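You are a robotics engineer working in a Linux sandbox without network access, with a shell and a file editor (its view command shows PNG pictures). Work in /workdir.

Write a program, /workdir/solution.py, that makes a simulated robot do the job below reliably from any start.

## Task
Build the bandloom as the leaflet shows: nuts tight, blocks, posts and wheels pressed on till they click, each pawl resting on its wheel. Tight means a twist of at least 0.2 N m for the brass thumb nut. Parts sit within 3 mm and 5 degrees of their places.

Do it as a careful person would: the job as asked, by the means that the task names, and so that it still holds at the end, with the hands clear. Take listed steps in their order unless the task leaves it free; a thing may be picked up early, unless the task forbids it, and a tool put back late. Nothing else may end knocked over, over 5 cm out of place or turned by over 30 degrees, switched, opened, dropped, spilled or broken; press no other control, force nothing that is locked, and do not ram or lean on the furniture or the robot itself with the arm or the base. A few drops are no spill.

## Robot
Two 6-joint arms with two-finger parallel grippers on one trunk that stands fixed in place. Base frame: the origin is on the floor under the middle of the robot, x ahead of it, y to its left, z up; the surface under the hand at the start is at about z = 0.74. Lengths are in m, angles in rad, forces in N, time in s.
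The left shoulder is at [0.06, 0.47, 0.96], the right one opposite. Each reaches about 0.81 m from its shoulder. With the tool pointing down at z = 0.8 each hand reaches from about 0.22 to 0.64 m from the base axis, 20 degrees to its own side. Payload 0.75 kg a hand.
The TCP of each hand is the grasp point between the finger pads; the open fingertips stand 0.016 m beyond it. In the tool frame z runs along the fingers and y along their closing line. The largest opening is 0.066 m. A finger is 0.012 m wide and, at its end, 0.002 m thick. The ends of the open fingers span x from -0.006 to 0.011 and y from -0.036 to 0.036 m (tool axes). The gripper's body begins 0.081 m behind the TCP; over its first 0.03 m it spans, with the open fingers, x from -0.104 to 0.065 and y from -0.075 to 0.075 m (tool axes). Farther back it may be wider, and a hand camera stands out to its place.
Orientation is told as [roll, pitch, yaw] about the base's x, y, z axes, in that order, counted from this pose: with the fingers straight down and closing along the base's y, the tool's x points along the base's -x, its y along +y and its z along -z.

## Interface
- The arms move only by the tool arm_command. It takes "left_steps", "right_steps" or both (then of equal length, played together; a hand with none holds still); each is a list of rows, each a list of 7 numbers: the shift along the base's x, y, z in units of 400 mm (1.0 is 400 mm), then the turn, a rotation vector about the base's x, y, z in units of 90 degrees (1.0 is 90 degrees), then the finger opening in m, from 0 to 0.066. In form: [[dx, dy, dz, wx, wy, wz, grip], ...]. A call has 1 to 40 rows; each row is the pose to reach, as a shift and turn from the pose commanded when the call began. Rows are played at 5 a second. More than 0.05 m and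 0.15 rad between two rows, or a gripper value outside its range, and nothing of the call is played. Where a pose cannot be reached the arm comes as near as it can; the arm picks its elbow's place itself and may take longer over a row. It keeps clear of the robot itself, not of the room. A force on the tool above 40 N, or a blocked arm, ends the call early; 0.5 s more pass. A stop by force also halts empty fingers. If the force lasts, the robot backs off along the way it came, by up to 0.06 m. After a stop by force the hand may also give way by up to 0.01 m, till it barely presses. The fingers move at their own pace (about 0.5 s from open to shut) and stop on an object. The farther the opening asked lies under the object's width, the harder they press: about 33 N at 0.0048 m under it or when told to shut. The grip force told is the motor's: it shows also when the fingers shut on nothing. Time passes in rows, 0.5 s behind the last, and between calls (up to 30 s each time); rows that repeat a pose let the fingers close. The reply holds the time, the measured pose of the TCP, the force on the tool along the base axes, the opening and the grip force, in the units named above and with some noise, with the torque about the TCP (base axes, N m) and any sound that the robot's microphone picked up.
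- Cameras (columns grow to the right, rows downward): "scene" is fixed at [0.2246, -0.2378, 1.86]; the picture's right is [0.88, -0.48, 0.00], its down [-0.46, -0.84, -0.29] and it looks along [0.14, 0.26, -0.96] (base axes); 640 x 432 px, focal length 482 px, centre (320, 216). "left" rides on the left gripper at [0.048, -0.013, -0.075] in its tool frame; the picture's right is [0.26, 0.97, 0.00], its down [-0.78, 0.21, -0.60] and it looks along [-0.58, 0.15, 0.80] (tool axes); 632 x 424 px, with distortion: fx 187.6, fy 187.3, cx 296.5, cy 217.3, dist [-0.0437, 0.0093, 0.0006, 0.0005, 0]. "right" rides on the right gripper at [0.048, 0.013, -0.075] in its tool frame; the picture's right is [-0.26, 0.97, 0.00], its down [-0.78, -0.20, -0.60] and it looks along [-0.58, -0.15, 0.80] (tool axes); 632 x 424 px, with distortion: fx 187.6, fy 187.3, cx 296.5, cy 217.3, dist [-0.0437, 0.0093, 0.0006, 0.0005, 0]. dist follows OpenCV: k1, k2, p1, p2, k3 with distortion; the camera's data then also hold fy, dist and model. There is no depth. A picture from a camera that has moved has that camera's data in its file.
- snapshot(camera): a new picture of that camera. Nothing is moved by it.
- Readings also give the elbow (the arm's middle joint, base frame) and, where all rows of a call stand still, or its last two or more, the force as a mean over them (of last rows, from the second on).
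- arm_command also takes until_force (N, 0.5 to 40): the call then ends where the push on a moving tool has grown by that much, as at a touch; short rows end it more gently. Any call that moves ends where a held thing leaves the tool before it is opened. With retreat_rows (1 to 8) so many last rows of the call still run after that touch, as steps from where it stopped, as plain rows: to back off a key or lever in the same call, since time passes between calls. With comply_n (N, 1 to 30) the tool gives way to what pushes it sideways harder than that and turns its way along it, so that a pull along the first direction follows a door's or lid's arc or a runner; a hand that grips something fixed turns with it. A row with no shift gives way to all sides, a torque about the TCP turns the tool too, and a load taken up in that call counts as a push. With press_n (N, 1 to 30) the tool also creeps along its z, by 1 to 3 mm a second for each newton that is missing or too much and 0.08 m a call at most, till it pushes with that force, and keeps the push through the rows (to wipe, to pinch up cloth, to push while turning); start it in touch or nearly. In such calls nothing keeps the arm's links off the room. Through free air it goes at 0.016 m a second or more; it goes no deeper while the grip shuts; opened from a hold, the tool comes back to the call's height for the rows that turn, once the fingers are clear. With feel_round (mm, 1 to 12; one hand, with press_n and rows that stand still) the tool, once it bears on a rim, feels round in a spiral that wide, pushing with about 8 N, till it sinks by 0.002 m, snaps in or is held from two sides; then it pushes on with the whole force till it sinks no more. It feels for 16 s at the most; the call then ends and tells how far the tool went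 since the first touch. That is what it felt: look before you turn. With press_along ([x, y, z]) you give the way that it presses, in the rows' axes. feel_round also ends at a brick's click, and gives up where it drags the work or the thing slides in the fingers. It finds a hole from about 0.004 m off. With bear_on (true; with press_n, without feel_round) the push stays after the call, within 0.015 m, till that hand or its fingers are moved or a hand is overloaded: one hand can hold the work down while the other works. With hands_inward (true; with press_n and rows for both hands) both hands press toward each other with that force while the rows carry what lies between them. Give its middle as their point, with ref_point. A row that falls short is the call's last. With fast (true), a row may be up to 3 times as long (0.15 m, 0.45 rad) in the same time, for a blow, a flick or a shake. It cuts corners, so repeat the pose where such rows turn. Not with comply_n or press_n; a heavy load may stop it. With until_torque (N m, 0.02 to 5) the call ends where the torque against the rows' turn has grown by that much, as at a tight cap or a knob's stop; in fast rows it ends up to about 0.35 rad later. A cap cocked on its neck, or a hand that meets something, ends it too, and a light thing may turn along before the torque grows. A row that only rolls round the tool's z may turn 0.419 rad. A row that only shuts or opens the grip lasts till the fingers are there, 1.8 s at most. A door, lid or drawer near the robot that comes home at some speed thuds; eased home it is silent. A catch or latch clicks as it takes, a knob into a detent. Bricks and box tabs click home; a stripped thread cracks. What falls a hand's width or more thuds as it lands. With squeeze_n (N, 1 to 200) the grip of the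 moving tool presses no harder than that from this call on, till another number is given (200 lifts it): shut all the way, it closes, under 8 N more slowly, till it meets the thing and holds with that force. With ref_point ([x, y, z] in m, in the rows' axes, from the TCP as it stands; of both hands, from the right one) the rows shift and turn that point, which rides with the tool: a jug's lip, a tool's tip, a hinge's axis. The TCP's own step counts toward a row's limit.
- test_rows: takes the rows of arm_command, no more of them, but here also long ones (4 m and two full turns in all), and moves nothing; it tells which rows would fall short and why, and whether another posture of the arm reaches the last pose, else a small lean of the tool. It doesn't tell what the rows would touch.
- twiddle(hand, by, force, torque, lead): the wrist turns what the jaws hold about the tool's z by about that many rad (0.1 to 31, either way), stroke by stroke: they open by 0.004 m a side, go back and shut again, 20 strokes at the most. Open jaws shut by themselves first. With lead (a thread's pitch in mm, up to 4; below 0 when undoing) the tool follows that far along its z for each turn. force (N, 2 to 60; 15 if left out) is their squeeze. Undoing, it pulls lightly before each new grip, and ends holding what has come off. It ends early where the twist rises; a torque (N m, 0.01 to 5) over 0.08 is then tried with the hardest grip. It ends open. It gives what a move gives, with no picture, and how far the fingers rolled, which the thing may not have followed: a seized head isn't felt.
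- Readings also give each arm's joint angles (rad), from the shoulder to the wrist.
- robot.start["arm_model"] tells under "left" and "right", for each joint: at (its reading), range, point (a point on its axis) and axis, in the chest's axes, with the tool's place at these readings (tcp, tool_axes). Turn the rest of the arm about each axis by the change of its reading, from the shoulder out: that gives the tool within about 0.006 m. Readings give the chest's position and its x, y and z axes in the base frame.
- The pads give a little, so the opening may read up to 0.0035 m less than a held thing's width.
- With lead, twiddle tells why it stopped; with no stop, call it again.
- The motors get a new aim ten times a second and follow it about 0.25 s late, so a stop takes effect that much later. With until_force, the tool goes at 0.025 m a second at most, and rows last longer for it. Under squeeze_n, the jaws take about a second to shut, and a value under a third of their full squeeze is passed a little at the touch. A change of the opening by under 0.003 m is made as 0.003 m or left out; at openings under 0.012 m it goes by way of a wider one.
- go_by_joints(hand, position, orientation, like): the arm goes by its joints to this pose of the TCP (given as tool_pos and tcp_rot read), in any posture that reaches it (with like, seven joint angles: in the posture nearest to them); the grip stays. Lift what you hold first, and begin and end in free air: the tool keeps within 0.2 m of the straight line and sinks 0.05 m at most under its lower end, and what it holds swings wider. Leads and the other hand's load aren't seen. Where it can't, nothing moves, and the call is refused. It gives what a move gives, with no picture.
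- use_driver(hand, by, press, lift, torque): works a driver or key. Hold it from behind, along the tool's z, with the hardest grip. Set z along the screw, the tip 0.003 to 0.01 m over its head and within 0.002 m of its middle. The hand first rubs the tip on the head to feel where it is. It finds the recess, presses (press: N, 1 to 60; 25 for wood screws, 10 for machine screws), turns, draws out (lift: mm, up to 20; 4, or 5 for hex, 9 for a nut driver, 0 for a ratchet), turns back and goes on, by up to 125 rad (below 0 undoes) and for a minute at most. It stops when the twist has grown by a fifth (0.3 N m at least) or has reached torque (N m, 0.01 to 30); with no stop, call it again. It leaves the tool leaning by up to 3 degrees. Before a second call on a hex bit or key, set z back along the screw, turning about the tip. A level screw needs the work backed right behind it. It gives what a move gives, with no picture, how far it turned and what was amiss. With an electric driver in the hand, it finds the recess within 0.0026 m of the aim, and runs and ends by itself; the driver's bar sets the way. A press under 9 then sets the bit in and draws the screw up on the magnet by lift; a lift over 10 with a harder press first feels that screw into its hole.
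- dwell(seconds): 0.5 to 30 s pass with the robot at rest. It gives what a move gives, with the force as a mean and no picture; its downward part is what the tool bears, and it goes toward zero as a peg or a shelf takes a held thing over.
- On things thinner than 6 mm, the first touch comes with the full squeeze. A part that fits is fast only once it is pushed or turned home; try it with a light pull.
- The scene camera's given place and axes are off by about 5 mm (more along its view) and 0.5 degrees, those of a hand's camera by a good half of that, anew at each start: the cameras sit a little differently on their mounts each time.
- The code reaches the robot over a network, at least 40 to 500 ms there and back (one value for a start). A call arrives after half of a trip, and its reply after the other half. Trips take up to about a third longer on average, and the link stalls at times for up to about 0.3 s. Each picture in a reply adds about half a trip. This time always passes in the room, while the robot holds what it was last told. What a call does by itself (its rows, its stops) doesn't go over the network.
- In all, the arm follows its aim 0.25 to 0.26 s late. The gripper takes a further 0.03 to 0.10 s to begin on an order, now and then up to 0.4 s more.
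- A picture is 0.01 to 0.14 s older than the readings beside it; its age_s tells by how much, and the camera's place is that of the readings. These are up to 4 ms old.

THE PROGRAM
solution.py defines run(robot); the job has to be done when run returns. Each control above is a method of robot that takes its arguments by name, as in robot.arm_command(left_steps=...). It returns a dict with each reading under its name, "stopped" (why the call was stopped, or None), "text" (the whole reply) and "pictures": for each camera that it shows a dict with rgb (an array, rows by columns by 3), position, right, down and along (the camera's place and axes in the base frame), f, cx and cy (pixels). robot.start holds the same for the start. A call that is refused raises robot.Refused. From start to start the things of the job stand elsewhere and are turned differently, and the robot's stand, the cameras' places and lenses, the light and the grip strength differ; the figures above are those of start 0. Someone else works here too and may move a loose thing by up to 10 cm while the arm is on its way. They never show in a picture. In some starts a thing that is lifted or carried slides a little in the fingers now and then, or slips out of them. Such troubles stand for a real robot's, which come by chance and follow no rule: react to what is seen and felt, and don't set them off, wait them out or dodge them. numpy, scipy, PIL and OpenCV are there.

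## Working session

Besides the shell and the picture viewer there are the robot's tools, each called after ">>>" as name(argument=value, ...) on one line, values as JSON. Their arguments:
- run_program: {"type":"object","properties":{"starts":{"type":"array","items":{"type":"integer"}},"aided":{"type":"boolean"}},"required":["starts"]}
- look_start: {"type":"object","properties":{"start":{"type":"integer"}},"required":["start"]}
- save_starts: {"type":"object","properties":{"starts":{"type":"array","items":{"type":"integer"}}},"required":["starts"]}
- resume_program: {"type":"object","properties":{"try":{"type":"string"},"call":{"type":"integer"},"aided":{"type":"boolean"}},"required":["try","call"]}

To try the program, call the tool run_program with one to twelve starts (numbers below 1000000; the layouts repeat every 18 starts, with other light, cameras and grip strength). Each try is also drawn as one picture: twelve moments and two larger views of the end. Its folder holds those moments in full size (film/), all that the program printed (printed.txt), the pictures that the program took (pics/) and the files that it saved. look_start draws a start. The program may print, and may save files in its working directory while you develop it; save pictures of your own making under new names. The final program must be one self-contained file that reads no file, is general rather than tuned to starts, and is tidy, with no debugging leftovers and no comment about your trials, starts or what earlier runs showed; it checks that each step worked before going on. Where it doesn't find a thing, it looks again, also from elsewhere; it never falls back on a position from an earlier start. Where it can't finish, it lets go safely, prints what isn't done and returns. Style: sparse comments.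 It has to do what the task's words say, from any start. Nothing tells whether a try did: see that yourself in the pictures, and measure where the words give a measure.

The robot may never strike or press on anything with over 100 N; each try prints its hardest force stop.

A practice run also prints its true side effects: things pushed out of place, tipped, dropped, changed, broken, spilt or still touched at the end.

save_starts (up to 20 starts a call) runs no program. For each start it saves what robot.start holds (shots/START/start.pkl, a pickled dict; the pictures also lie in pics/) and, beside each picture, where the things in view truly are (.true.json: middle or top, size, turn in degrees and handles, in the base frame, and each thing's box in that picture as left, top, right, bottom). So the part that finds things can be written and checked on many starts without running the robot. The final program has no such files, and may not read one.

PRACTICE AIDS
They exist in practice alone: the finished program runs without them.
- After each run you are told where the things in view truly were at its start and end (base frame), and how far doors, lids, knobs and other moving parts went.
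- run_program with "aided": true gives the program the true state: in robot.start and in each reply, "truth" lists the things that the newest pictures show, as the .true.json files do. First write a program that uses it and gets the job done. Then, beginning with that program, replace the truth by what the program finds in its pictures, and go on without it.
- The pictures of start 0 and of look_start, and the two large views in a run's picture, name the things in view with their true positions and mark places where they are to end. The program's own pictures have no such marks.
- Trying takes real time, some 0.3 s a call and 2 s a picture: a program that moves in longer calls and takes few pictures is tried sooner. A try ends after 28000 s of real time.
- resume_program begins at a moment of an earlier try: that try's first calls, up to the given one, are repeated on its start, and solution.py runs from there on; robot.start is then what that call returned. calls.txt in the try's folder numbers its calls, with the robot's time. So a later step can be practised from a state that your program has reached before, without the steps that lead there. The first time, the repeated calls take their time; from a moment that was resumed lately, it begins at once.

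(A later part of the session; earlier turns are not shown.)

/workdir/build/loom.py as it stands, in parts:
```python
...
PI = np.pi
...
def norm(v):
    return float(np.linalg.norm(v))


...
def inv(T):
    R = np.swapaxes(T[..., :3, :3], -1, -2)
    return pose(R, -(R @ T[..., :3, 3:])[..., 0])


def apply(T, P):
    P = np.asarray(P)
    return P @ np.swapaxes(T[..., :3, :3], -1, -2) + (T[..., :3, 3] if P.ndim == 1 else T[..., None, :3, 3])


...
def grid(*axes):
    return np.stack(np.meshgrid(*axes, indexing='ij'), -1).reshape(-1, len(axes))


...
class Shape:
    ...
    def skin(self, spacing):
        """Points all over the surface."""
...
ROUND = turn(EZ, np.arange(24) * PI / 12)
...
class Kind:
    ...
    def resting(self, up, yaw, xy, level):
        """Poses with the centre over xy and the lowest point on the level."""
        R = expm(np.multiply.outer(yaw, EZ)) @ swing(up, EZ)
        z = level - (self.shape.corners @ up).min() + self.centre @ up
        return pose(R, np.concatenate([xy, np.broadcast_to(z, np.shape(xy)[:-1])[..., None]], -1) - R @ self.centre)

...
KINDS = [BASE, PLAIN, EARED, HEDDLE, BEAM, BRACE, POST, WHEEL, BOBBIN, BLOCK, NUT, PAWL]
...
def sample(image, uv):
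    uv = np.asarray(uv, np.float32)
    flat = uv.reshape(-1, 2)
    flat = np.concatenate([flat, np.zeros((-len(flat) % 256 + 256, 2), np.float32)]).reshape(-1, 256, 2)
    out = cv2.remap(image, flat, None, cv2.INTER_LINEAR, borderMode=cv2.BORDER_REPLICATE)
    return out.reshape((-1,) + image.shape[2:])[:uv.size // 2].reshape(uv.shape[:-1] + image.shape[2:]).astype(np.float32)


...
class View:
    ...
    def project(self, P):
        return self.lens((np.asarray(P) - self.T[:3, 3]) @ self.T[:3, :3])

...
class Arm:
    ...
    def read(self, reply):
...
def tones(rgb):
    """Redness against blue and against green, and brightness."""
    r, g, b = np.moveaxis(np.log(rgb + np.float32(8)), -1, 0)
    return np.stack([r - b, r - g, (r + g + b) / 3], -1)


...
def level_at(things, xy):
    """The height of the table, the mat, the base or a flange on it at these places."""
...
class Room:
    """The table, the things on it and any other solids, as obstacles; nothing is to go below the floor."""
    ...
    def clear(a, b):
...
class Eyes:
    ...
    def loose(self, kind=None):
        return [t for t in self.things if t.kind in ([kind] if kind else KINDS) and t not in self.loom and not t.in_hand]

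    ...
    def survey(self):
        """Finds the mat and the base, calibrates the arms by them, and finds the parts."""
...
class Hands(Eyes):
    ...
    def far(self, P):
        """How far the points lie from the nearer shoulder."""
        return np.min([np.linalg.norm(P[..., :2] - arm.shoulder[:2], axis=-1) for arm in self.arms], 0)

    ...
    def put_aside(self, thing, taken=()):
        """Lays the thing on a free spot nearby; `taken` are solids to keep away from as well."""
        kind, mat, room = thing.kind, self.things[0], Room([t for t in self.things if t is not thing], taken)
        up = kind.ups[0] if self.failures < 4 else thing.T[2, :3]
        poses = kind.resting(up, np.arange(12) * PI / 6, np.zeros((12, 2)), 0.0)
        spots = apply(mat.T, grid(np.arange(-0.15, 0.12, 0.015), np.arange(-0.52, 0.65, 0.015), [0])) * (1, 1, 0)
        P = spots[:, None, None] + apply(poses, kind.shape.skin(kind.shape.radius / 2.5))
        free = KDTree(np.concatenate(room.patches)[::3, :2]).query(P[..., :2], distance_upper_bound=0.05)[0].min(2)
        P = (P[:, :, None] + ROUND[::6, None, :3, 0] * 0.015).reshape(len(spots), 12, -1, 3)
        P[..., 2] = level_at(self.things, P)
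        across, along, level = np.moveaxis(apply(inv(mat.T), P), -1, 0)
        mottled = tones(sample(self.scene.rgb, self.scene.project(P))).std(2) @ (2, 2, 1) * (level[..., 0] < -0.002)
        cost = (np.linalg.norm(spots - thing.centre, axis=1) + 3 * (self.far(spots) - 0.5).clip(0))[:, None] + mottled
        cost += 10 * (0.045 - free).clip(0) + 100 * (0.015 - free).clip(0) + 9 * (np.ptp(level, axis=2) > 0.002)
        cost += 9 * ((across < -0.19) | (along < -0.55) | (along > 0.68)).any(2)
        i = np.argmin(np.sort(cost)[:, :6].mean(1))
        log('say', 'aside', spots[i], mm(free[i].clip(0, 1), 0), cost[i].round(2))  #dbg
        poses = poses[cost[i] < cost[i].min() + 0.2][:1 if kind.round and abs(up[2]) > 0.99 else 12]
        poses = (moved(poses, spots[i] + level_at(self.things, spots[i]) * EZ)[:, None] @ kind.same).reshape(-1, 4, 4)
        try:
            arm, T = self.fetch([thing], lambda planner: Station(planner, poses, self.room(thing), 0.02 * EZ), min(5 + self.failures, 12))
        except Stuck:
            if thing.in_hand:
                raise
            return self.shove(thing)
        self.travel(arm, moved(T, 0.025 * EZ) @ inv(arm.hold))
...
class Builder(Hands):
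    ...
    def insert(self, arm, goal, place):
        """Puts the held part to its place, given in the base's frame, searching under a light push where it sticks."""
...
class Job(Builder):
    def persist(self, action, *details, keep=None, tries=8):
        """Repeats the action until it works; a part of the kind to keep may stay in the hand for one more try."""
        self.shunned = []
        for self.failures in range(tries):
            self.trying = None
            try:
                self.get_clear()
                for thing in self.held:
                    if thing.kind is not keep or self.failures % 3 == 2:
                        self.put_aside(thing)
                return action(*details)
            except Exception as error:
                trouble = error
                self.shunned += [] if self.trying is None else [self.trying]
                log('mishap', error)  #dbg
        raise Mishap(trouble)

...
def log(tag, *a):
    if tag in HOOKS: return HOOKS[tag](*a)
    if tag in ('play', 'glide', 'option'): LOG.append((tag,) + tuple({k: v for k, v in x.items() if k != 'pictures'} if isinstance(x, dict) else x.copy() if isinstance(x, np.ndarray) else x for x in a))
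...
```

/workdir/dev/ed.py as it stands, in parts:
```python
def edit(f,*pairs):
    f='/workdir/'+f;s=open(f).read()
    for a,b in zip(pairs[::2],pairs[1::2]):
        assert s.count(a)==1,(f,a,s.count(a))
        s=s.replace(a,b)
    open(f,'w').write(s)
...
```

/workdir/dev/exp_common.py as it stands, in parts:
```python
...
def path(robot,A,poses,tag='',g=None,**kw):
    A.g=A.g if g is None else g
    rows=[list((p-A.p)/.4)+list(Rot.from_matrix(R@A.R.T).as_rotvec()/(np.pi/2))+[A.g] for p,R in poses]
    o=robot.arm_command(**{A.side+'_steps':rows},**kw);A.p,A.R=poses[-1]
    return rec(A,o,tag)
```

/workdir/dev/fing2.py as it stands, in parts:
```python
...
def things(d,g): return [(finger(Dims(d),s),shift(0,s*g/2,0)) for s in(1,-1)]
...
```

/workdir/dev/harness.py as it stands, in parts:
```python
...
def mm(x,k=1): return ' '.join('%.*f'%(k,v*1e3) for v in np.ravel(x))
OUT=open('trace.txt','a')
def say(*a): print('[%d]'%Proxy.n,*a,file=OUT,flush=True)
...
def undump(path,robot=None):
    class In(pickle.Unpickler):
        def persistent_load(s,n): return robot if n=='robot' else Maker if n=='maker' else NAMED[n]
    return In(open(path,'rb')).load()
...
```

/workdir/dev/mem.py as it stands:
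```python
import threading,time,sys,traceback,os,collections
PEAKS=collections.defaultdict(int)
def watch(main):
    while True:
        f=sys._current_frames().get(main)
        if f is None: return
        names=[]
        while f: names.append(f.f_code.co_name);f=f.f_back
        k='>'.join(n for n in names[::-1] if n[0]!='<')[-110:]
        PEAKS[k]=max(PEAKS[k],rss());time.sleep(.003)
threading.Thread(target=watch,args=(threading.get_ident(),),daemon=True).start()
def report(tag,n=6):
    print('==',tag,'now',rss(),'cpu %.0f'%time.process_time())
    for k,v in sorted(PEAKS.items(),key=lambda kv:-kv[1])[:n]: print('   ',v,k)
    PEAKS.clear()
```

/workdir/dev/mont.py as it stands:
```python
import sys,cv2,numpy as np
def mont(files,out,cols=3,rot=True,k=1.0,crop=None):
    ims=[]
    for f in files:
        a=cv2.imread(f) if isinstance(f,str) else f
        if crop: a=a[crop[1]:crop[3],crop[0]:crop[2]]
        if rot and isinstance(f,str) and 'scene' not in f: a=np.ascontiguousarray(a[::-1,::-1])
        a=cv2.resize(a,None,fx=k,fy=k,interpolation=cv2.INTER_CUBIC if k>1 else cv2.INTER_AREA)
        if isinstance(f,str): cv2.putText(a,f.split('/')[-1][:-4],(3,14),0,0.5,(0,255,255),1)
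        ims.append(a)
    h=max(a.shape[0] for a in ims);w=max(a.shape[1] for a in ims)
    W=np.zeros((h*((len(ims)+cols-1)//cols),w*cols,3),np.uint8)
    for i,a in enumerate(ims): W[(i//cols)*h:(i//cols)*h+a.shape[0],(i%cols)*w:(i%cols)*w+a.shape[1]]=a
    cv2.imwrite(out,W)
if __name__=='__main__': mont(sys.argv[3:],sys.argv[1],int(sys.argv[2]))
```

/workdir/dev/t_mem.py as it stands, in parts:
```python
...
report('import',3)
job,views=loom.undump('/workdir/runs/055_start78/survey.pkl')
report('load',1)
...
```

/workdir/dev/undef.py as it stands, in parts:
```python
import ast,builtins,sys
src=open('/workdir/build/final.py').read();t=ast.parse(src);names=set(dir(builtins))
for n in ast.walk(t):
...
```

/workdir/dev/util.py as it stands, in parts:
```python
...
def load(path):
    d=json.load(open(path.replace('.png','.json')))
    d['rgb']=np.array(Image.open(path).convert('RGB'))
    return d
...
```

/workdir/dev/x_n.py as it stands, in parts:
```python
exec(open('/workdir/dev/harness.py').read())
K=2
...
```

```bash
sleep 15; cat /tmp/m2.txt; cd /workdir; grep -h "END cpu" runs/05[67]_*/trace.txt | cut -c1-40; ps aux --sort=-rss | head -5 | cut -c1-160
```

```text
== make now 130 cpu 1
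    130 make>strain>skin
== site now 177 cpu 12
    873 persist>site_base>put_aside>project>lens>stack
    870 persist>site_base>put_aside>project>lens
    633 persist>site_base>put_aside>tones>stack
== plain side now 178 cpu 16
    178 persist>place>put_in>insert>watch
== eared side now 178 cpu 19
    178 report>rss
== nut now 179 cpu 23
    179 persist>place>put_in>fetch>__init__>passing
== nut now 180 cpu 31
    180 persist>place>put_in>fetch>room>__init__>apply
== brace now 181 cpu 36
    181 persist>place>put_in>fetch>__init__>grasps>distance
== brace now 181 cpu 39
    181 persist>place>park>travel>room>solids>frames>links>turn>expm
== beam now 181 cpu 41
    181 persist>place>park>travel>room>__init__>apply
== beam now 181 cpu 43
    181 persist>place>park>travel>room>__init__>apply
== block now 182 cpu 45
    182 persist>place>home>press_home>pinch>approach>expm
== block now 183 cpu 47
    183 persist>place>home>press_home>approach>stand_off>travel>route>route>clearance>_amax
== block now 184 cpu 49
    184 persist>place>home>press_home>approach>stand_off>travel>route>route>clearance
== block now 189 cpu 51
    189 persist>place>put_in>insert>watch>solids>frames>links>turn>expm
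== wheel now 205 cpu 53
    205 persist>place>put_in>fetch>station>__init__
== wheel now 216 cpu 64
    216 persist>place>put_in>fetch>__init__
== pawl now 216 cpu 69
    216 persist>place>park>travel>room>__init__>apply
== pawl now 216 cpu 74
    216 report>rss
== post now 216 cpu 76
    216 persist>place>park>travel>room>__init__>apply
== post now 216 cpu 78
    216 persist>place>park>expm
== bobbin now 229 cpu 81
    229 persist>place>put_in>fetch>__init__>passing
== heddle now 229 cpu 82
    229 persist>place>park>travel>room>__init__>apply
USER       PID %CPU %MEM    VSZ   RSS TTY      STAT START   TIME COMMAND
root         1  0.9  0.4  69272 16520 ?        S<Ll Dec27  11:44 /process_api --firecracker-init --addr 0.0.0.0:2024 --max-ws-buffer-size 32768 --block-local-co
agent    15820  0.0  0.1   7112  4192 ?        R    02:29   0:00 ps aux --sort=-rss
agent      445  0.0  0.0   6176  3640 ?        Ss   Dec27   0:01 bash /dev/fd/3
```

```bash
cd /workdir; cp -r src /tmp/src_058; cp build/loom.py /tmp/loom_old.py; python - <<'EOF'
import sys;sys.path.insert(0,'dev')
from ed import *
s=open('src/j_hands.py').read()
a=s.index("        kind, mat, room = thing.kind, self.things[0], Room([t for t in self.things if t is not thing], taken)")
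b=s.index("        poses = poses[cost[i] < cost[i].min() + 0.2]")
new='''        def costs(spots):
            P = spots[:, None, None] + apply(poses, kind.shape.skin(kind.shape.radius / 2.5))
            free = obstacles.query(P[..., :2], distance_upper_bound=0.05)[0].min(2)
            P = (P[:, :, None] + ROUND[::6, None, :3, 0] * 0.015).reshape(len(spots), 12, -1, 3)
            P[..., 2] = level_at(self.things, P)
            across, along, level = np.moveaxis(apply(inv(mat.T), P), -1, 0)
            mottled = tones(sample(self.scene.rgb, self.scene.project(P))).std(2) @ (2, 2, 1) * (level[..., 0] < -0.002)
            cost = (np.linalg.norm(spots - thing.centre, axis=1) + 3 * (self.far(spots) - 0.5).clip(0))[:, None] + mottled
            cost += 10 * (0.045 - free).clip(0) + 100 * (0.015 - free).clip(0) + 9 * (np.ptp(level, axis=2) > 0.002)
            return cost + 9 * ((across < -0.19) | (along < -0.55) | (along > 0.68)).any(2)

        kind, mat, room = thing.kind, self.things[0], Room([t for t in self.things if t is not thing], taken)
        up, obstacles = kind.ups[0] if self.failures < 4 else thing.T[2, :3], KDTree(np.concatenate(room.patches)[::3, :2])
        poses = kind.resting(up, np.arange(12) * PI / 6, np.zeros((12, 2)), 0.0)
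        spots = apply(mat.T, grid(np.arange(-0.15, 0.12, 0.015), np.arange(-0.52, 0.65, 0.015), [0])) * (1, 1, 0)
        cost = np.concatenate([costs(batch) for batch in np.array_split(spots, 50)])
        i = np.argmin(np.sort(cost)[:, :6].mean(1))
        log('say', 'aside', spots[i], cost[i].round(2))  #dbg
'''
open('src/j_hands.py','w').write(s[:a]+new+s[b:])
edit('src/l_run.py',"""                log('mishap', error)  #dbg
""","""                print('Setback:', error)
                log('mishap', error)  #dbg
""")
EOF
python build.py final; cd dev; python undef.py
cat > t_mem4.py <<'EOF'
from mem import *
import sys
sys.path.insert(0,'/workdir/build');sys.path.insert(0,'/tmp')
import importlib,io
loom=importlib.import_module(sys.argv[1]);loom.BUF=io.StringIO()
exec(open('/workdir/dev/harness.py').read().replace("open('trace.txt','a')","BUF"),loom.__dict__)
job,views=loom.undump('/workdir/runs/055_start78/survey.pkl');del views
class Done(Exception): pass
def fetch(*a): raise Done
job.fetch=fetch
for k in loom.KINDS[1:]:
    try: job.put_aside(job.loose(k)[0])
    except Done: pass
    l=loom.BUF.getvalue().splitlines()[-1];print(k.name,l[:l.index(']',5)+1],l[l.rindex('['):][:40],max(PEAKS.values()));PEAKS.clear()
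EOF
python t_mem4.py loom_old > /tmp/o.txt & python t_mem4.py loom; wait; cat /tmp/o.txt; ls ../runs/058_start91/film
```

```text
undefined set() unused set() set() lines 2817
plain side [0] aside [0.4821 0.5142 0.    ] [ 1.    2.14 11.58 11.67 11.69  1.    1. 130
eared side [0] aside [0.4782 0.7542 0.    ] [ 1.23  2.1  19.88 20.36 20.54  2.22  0. 131
heddle [0] aside [0.5985 0.7411 0.    ] [ 1.58  3.05 11.91 11.53  2.55  2.2   1. 121
beam [0] aside [0.5985 0.7411 0.    ] [ 1.55  2.65 13.28 12.99 13.43  1.62  1. 130
brace [0] aside [0.4961 0.5744 0.    ] [ 1.29  2.53 11.99 11.94 11.91  2.34  1. 115
post [0] aside [ 0.39   -0.2974  0.    ] [1.16 1.15 1.05 0.96 1.11 1.23 1.23 1.22 119
wheel [0] aside [ 0.3452 -0.3131  0.    ] [0.95 0.95 0.94 0.94 0.94 0.94 0.94 0.94 130
bobbin [0] aside [ 0.3452 -0.3131  0.    ] [0.91 0.91 0.9  0.91 0.9  0.91 0.91 0.9  126
block [0] aside [ 0.3452 -0.3131  0.    ] [0.9  0.89 0.89 0.89 0.9  0.9  0.9  0.89 126
nut [0] aside [0.3911 0.5727 0.    ] [0.78 0.78 0.78 0.78 0.78 0.78 0.78 0.78 126
pawl [0] aside [ 0.3452 -0.3131  0.    ] [0.86 0.87 0.87 0.89 0.86 9.86 9.87 9.87 126
plain side [0] aside [0.4821 0.5142 0.    ] [ 1.    2.14 11.58 11.67 11.69  1.    1. 368
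eared side [0] aside [0.4782 0.7542 0.    ] [ 1.23  2.1  19.88 20.36 20.54  2.22  0. 579
heddle [0] aside [0.5985 0.7411 0.    ] [ 1.58  3.05 11.91 11.53  2.55  2.2   1. 329
beam [0] aside [0.5985 0.7411 0.    ] [ 1.55  2.65 13.28 12.99 13.43  1.62  1. 868
brace [0] aside [0.4961 0.5744 0.    ] [ 1.29  2.53 11.99 11.94 11.91  2.34  1. 254
post [0] aside [ 0.39   -0.2974  0.    ] [1.16 1.15 1.05 0.96 1.11 1.23 1.23 1.22 466
wheel [0] aside [ 0.3452 -0.3131  0.    ] [0.95 0.95 0.94 0.94 0.94 0.94 0.94 0.94 858
bobbin [0] aside [ 0.3452 -0.3131  0.    ] [0.91 0.91 0.9  0.91 0.9  0.91 0.91 0.9  715
block [0] aside [ 0.3452 -0.3131  0.    ] [0.9  0.89 0.89 0.89 0.9  0.9  0.9  0.89 662
nut [0] aside [0.3911 0.5727 0.    ] [0.78 0.78 0.78 0.78 0.78 0.78 0.78 0.78 703
pawl [0] aside [ 0.3452 -0.3131  0.    ] [0.86 0.87 0.87 0.89 0.86 9.86 9.87 9.87 569
00_0s.png
01_101s.png
02_322s.png
03_509s.png
04_955s.png
05_1293s.png
06_1720s.png
07_2162s.png
08_2499s.png
09_2884s.png
10_3342s.png
11_3629s.png
```

```bash
cd /workdir; cat > dev/ends.py <<'EOF'
import sys,glob,json,cv2,numpy as np
sys.path.insert(0,'/workdir/dev')
from mont import mont
run=sys.argv[1];ims=[]
for s in sys.argv[2:]:
    d='/workdir/runs/%s_start%s'%(run,s)
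    f=sorted(glob.glob(d+'/pics/*_scene.png'),key=lambda f:int(f.split('/')[-1].split('_')[0]))[-1]
    im=cv2.imread(f);hsv=cv2.cvtColor(im,cv2.COLOR_BGR2HSV)
    c=json.load(open(f[:-4]+'.json'))
    if s==sys.argv[2]: print(f,list(c))
    P=np.array([.46,.19,.82])-c['position'];z=P@c['along'];u,v=c['cx']+c['f']*(P@c['right'])/z,c['cy']+c['f']*(P@c['down'])/z
    x,y=int(u)-105,int(v)-100
    im=cv2.resize(im[max(y,0):y+200,max(x,0):x+210],(420,400),interpolation=cv2.INTER_CUBIC);cv2.putText(im,s,(3,16),0,.6,(0,255,255),2);ims.append(im)
mont(ims,'/tmp/a.png',3 if len(ims)<10 else 4)
EOF
python dev/ends.py 058 91 92 94 96 98 99 100 101 102; ls runs/058_start91/pics | sort -n | tail -22 | tr '\n' ' '
```

```text
/workdir/runs/058_start91/pics/1483_scene.png ['position', 'right', 'down', 'along', 'f', 'cx', 'cy', 'age_s']
1473_right.json 1473_right.png 1478_left.json 1478_left.png 1479_right.json 1479_right.png 1483_scene.json 1483_scene.png 1485_left.json 1485_left.png 1488_left.json 1488_left.png 1491_left.json 1491_left.png 1493_left.json 1493_left.png 1495_left.json 1495_left.png 1497_left.json 1497_left.png 1500_right.json 1500_right.png 
```

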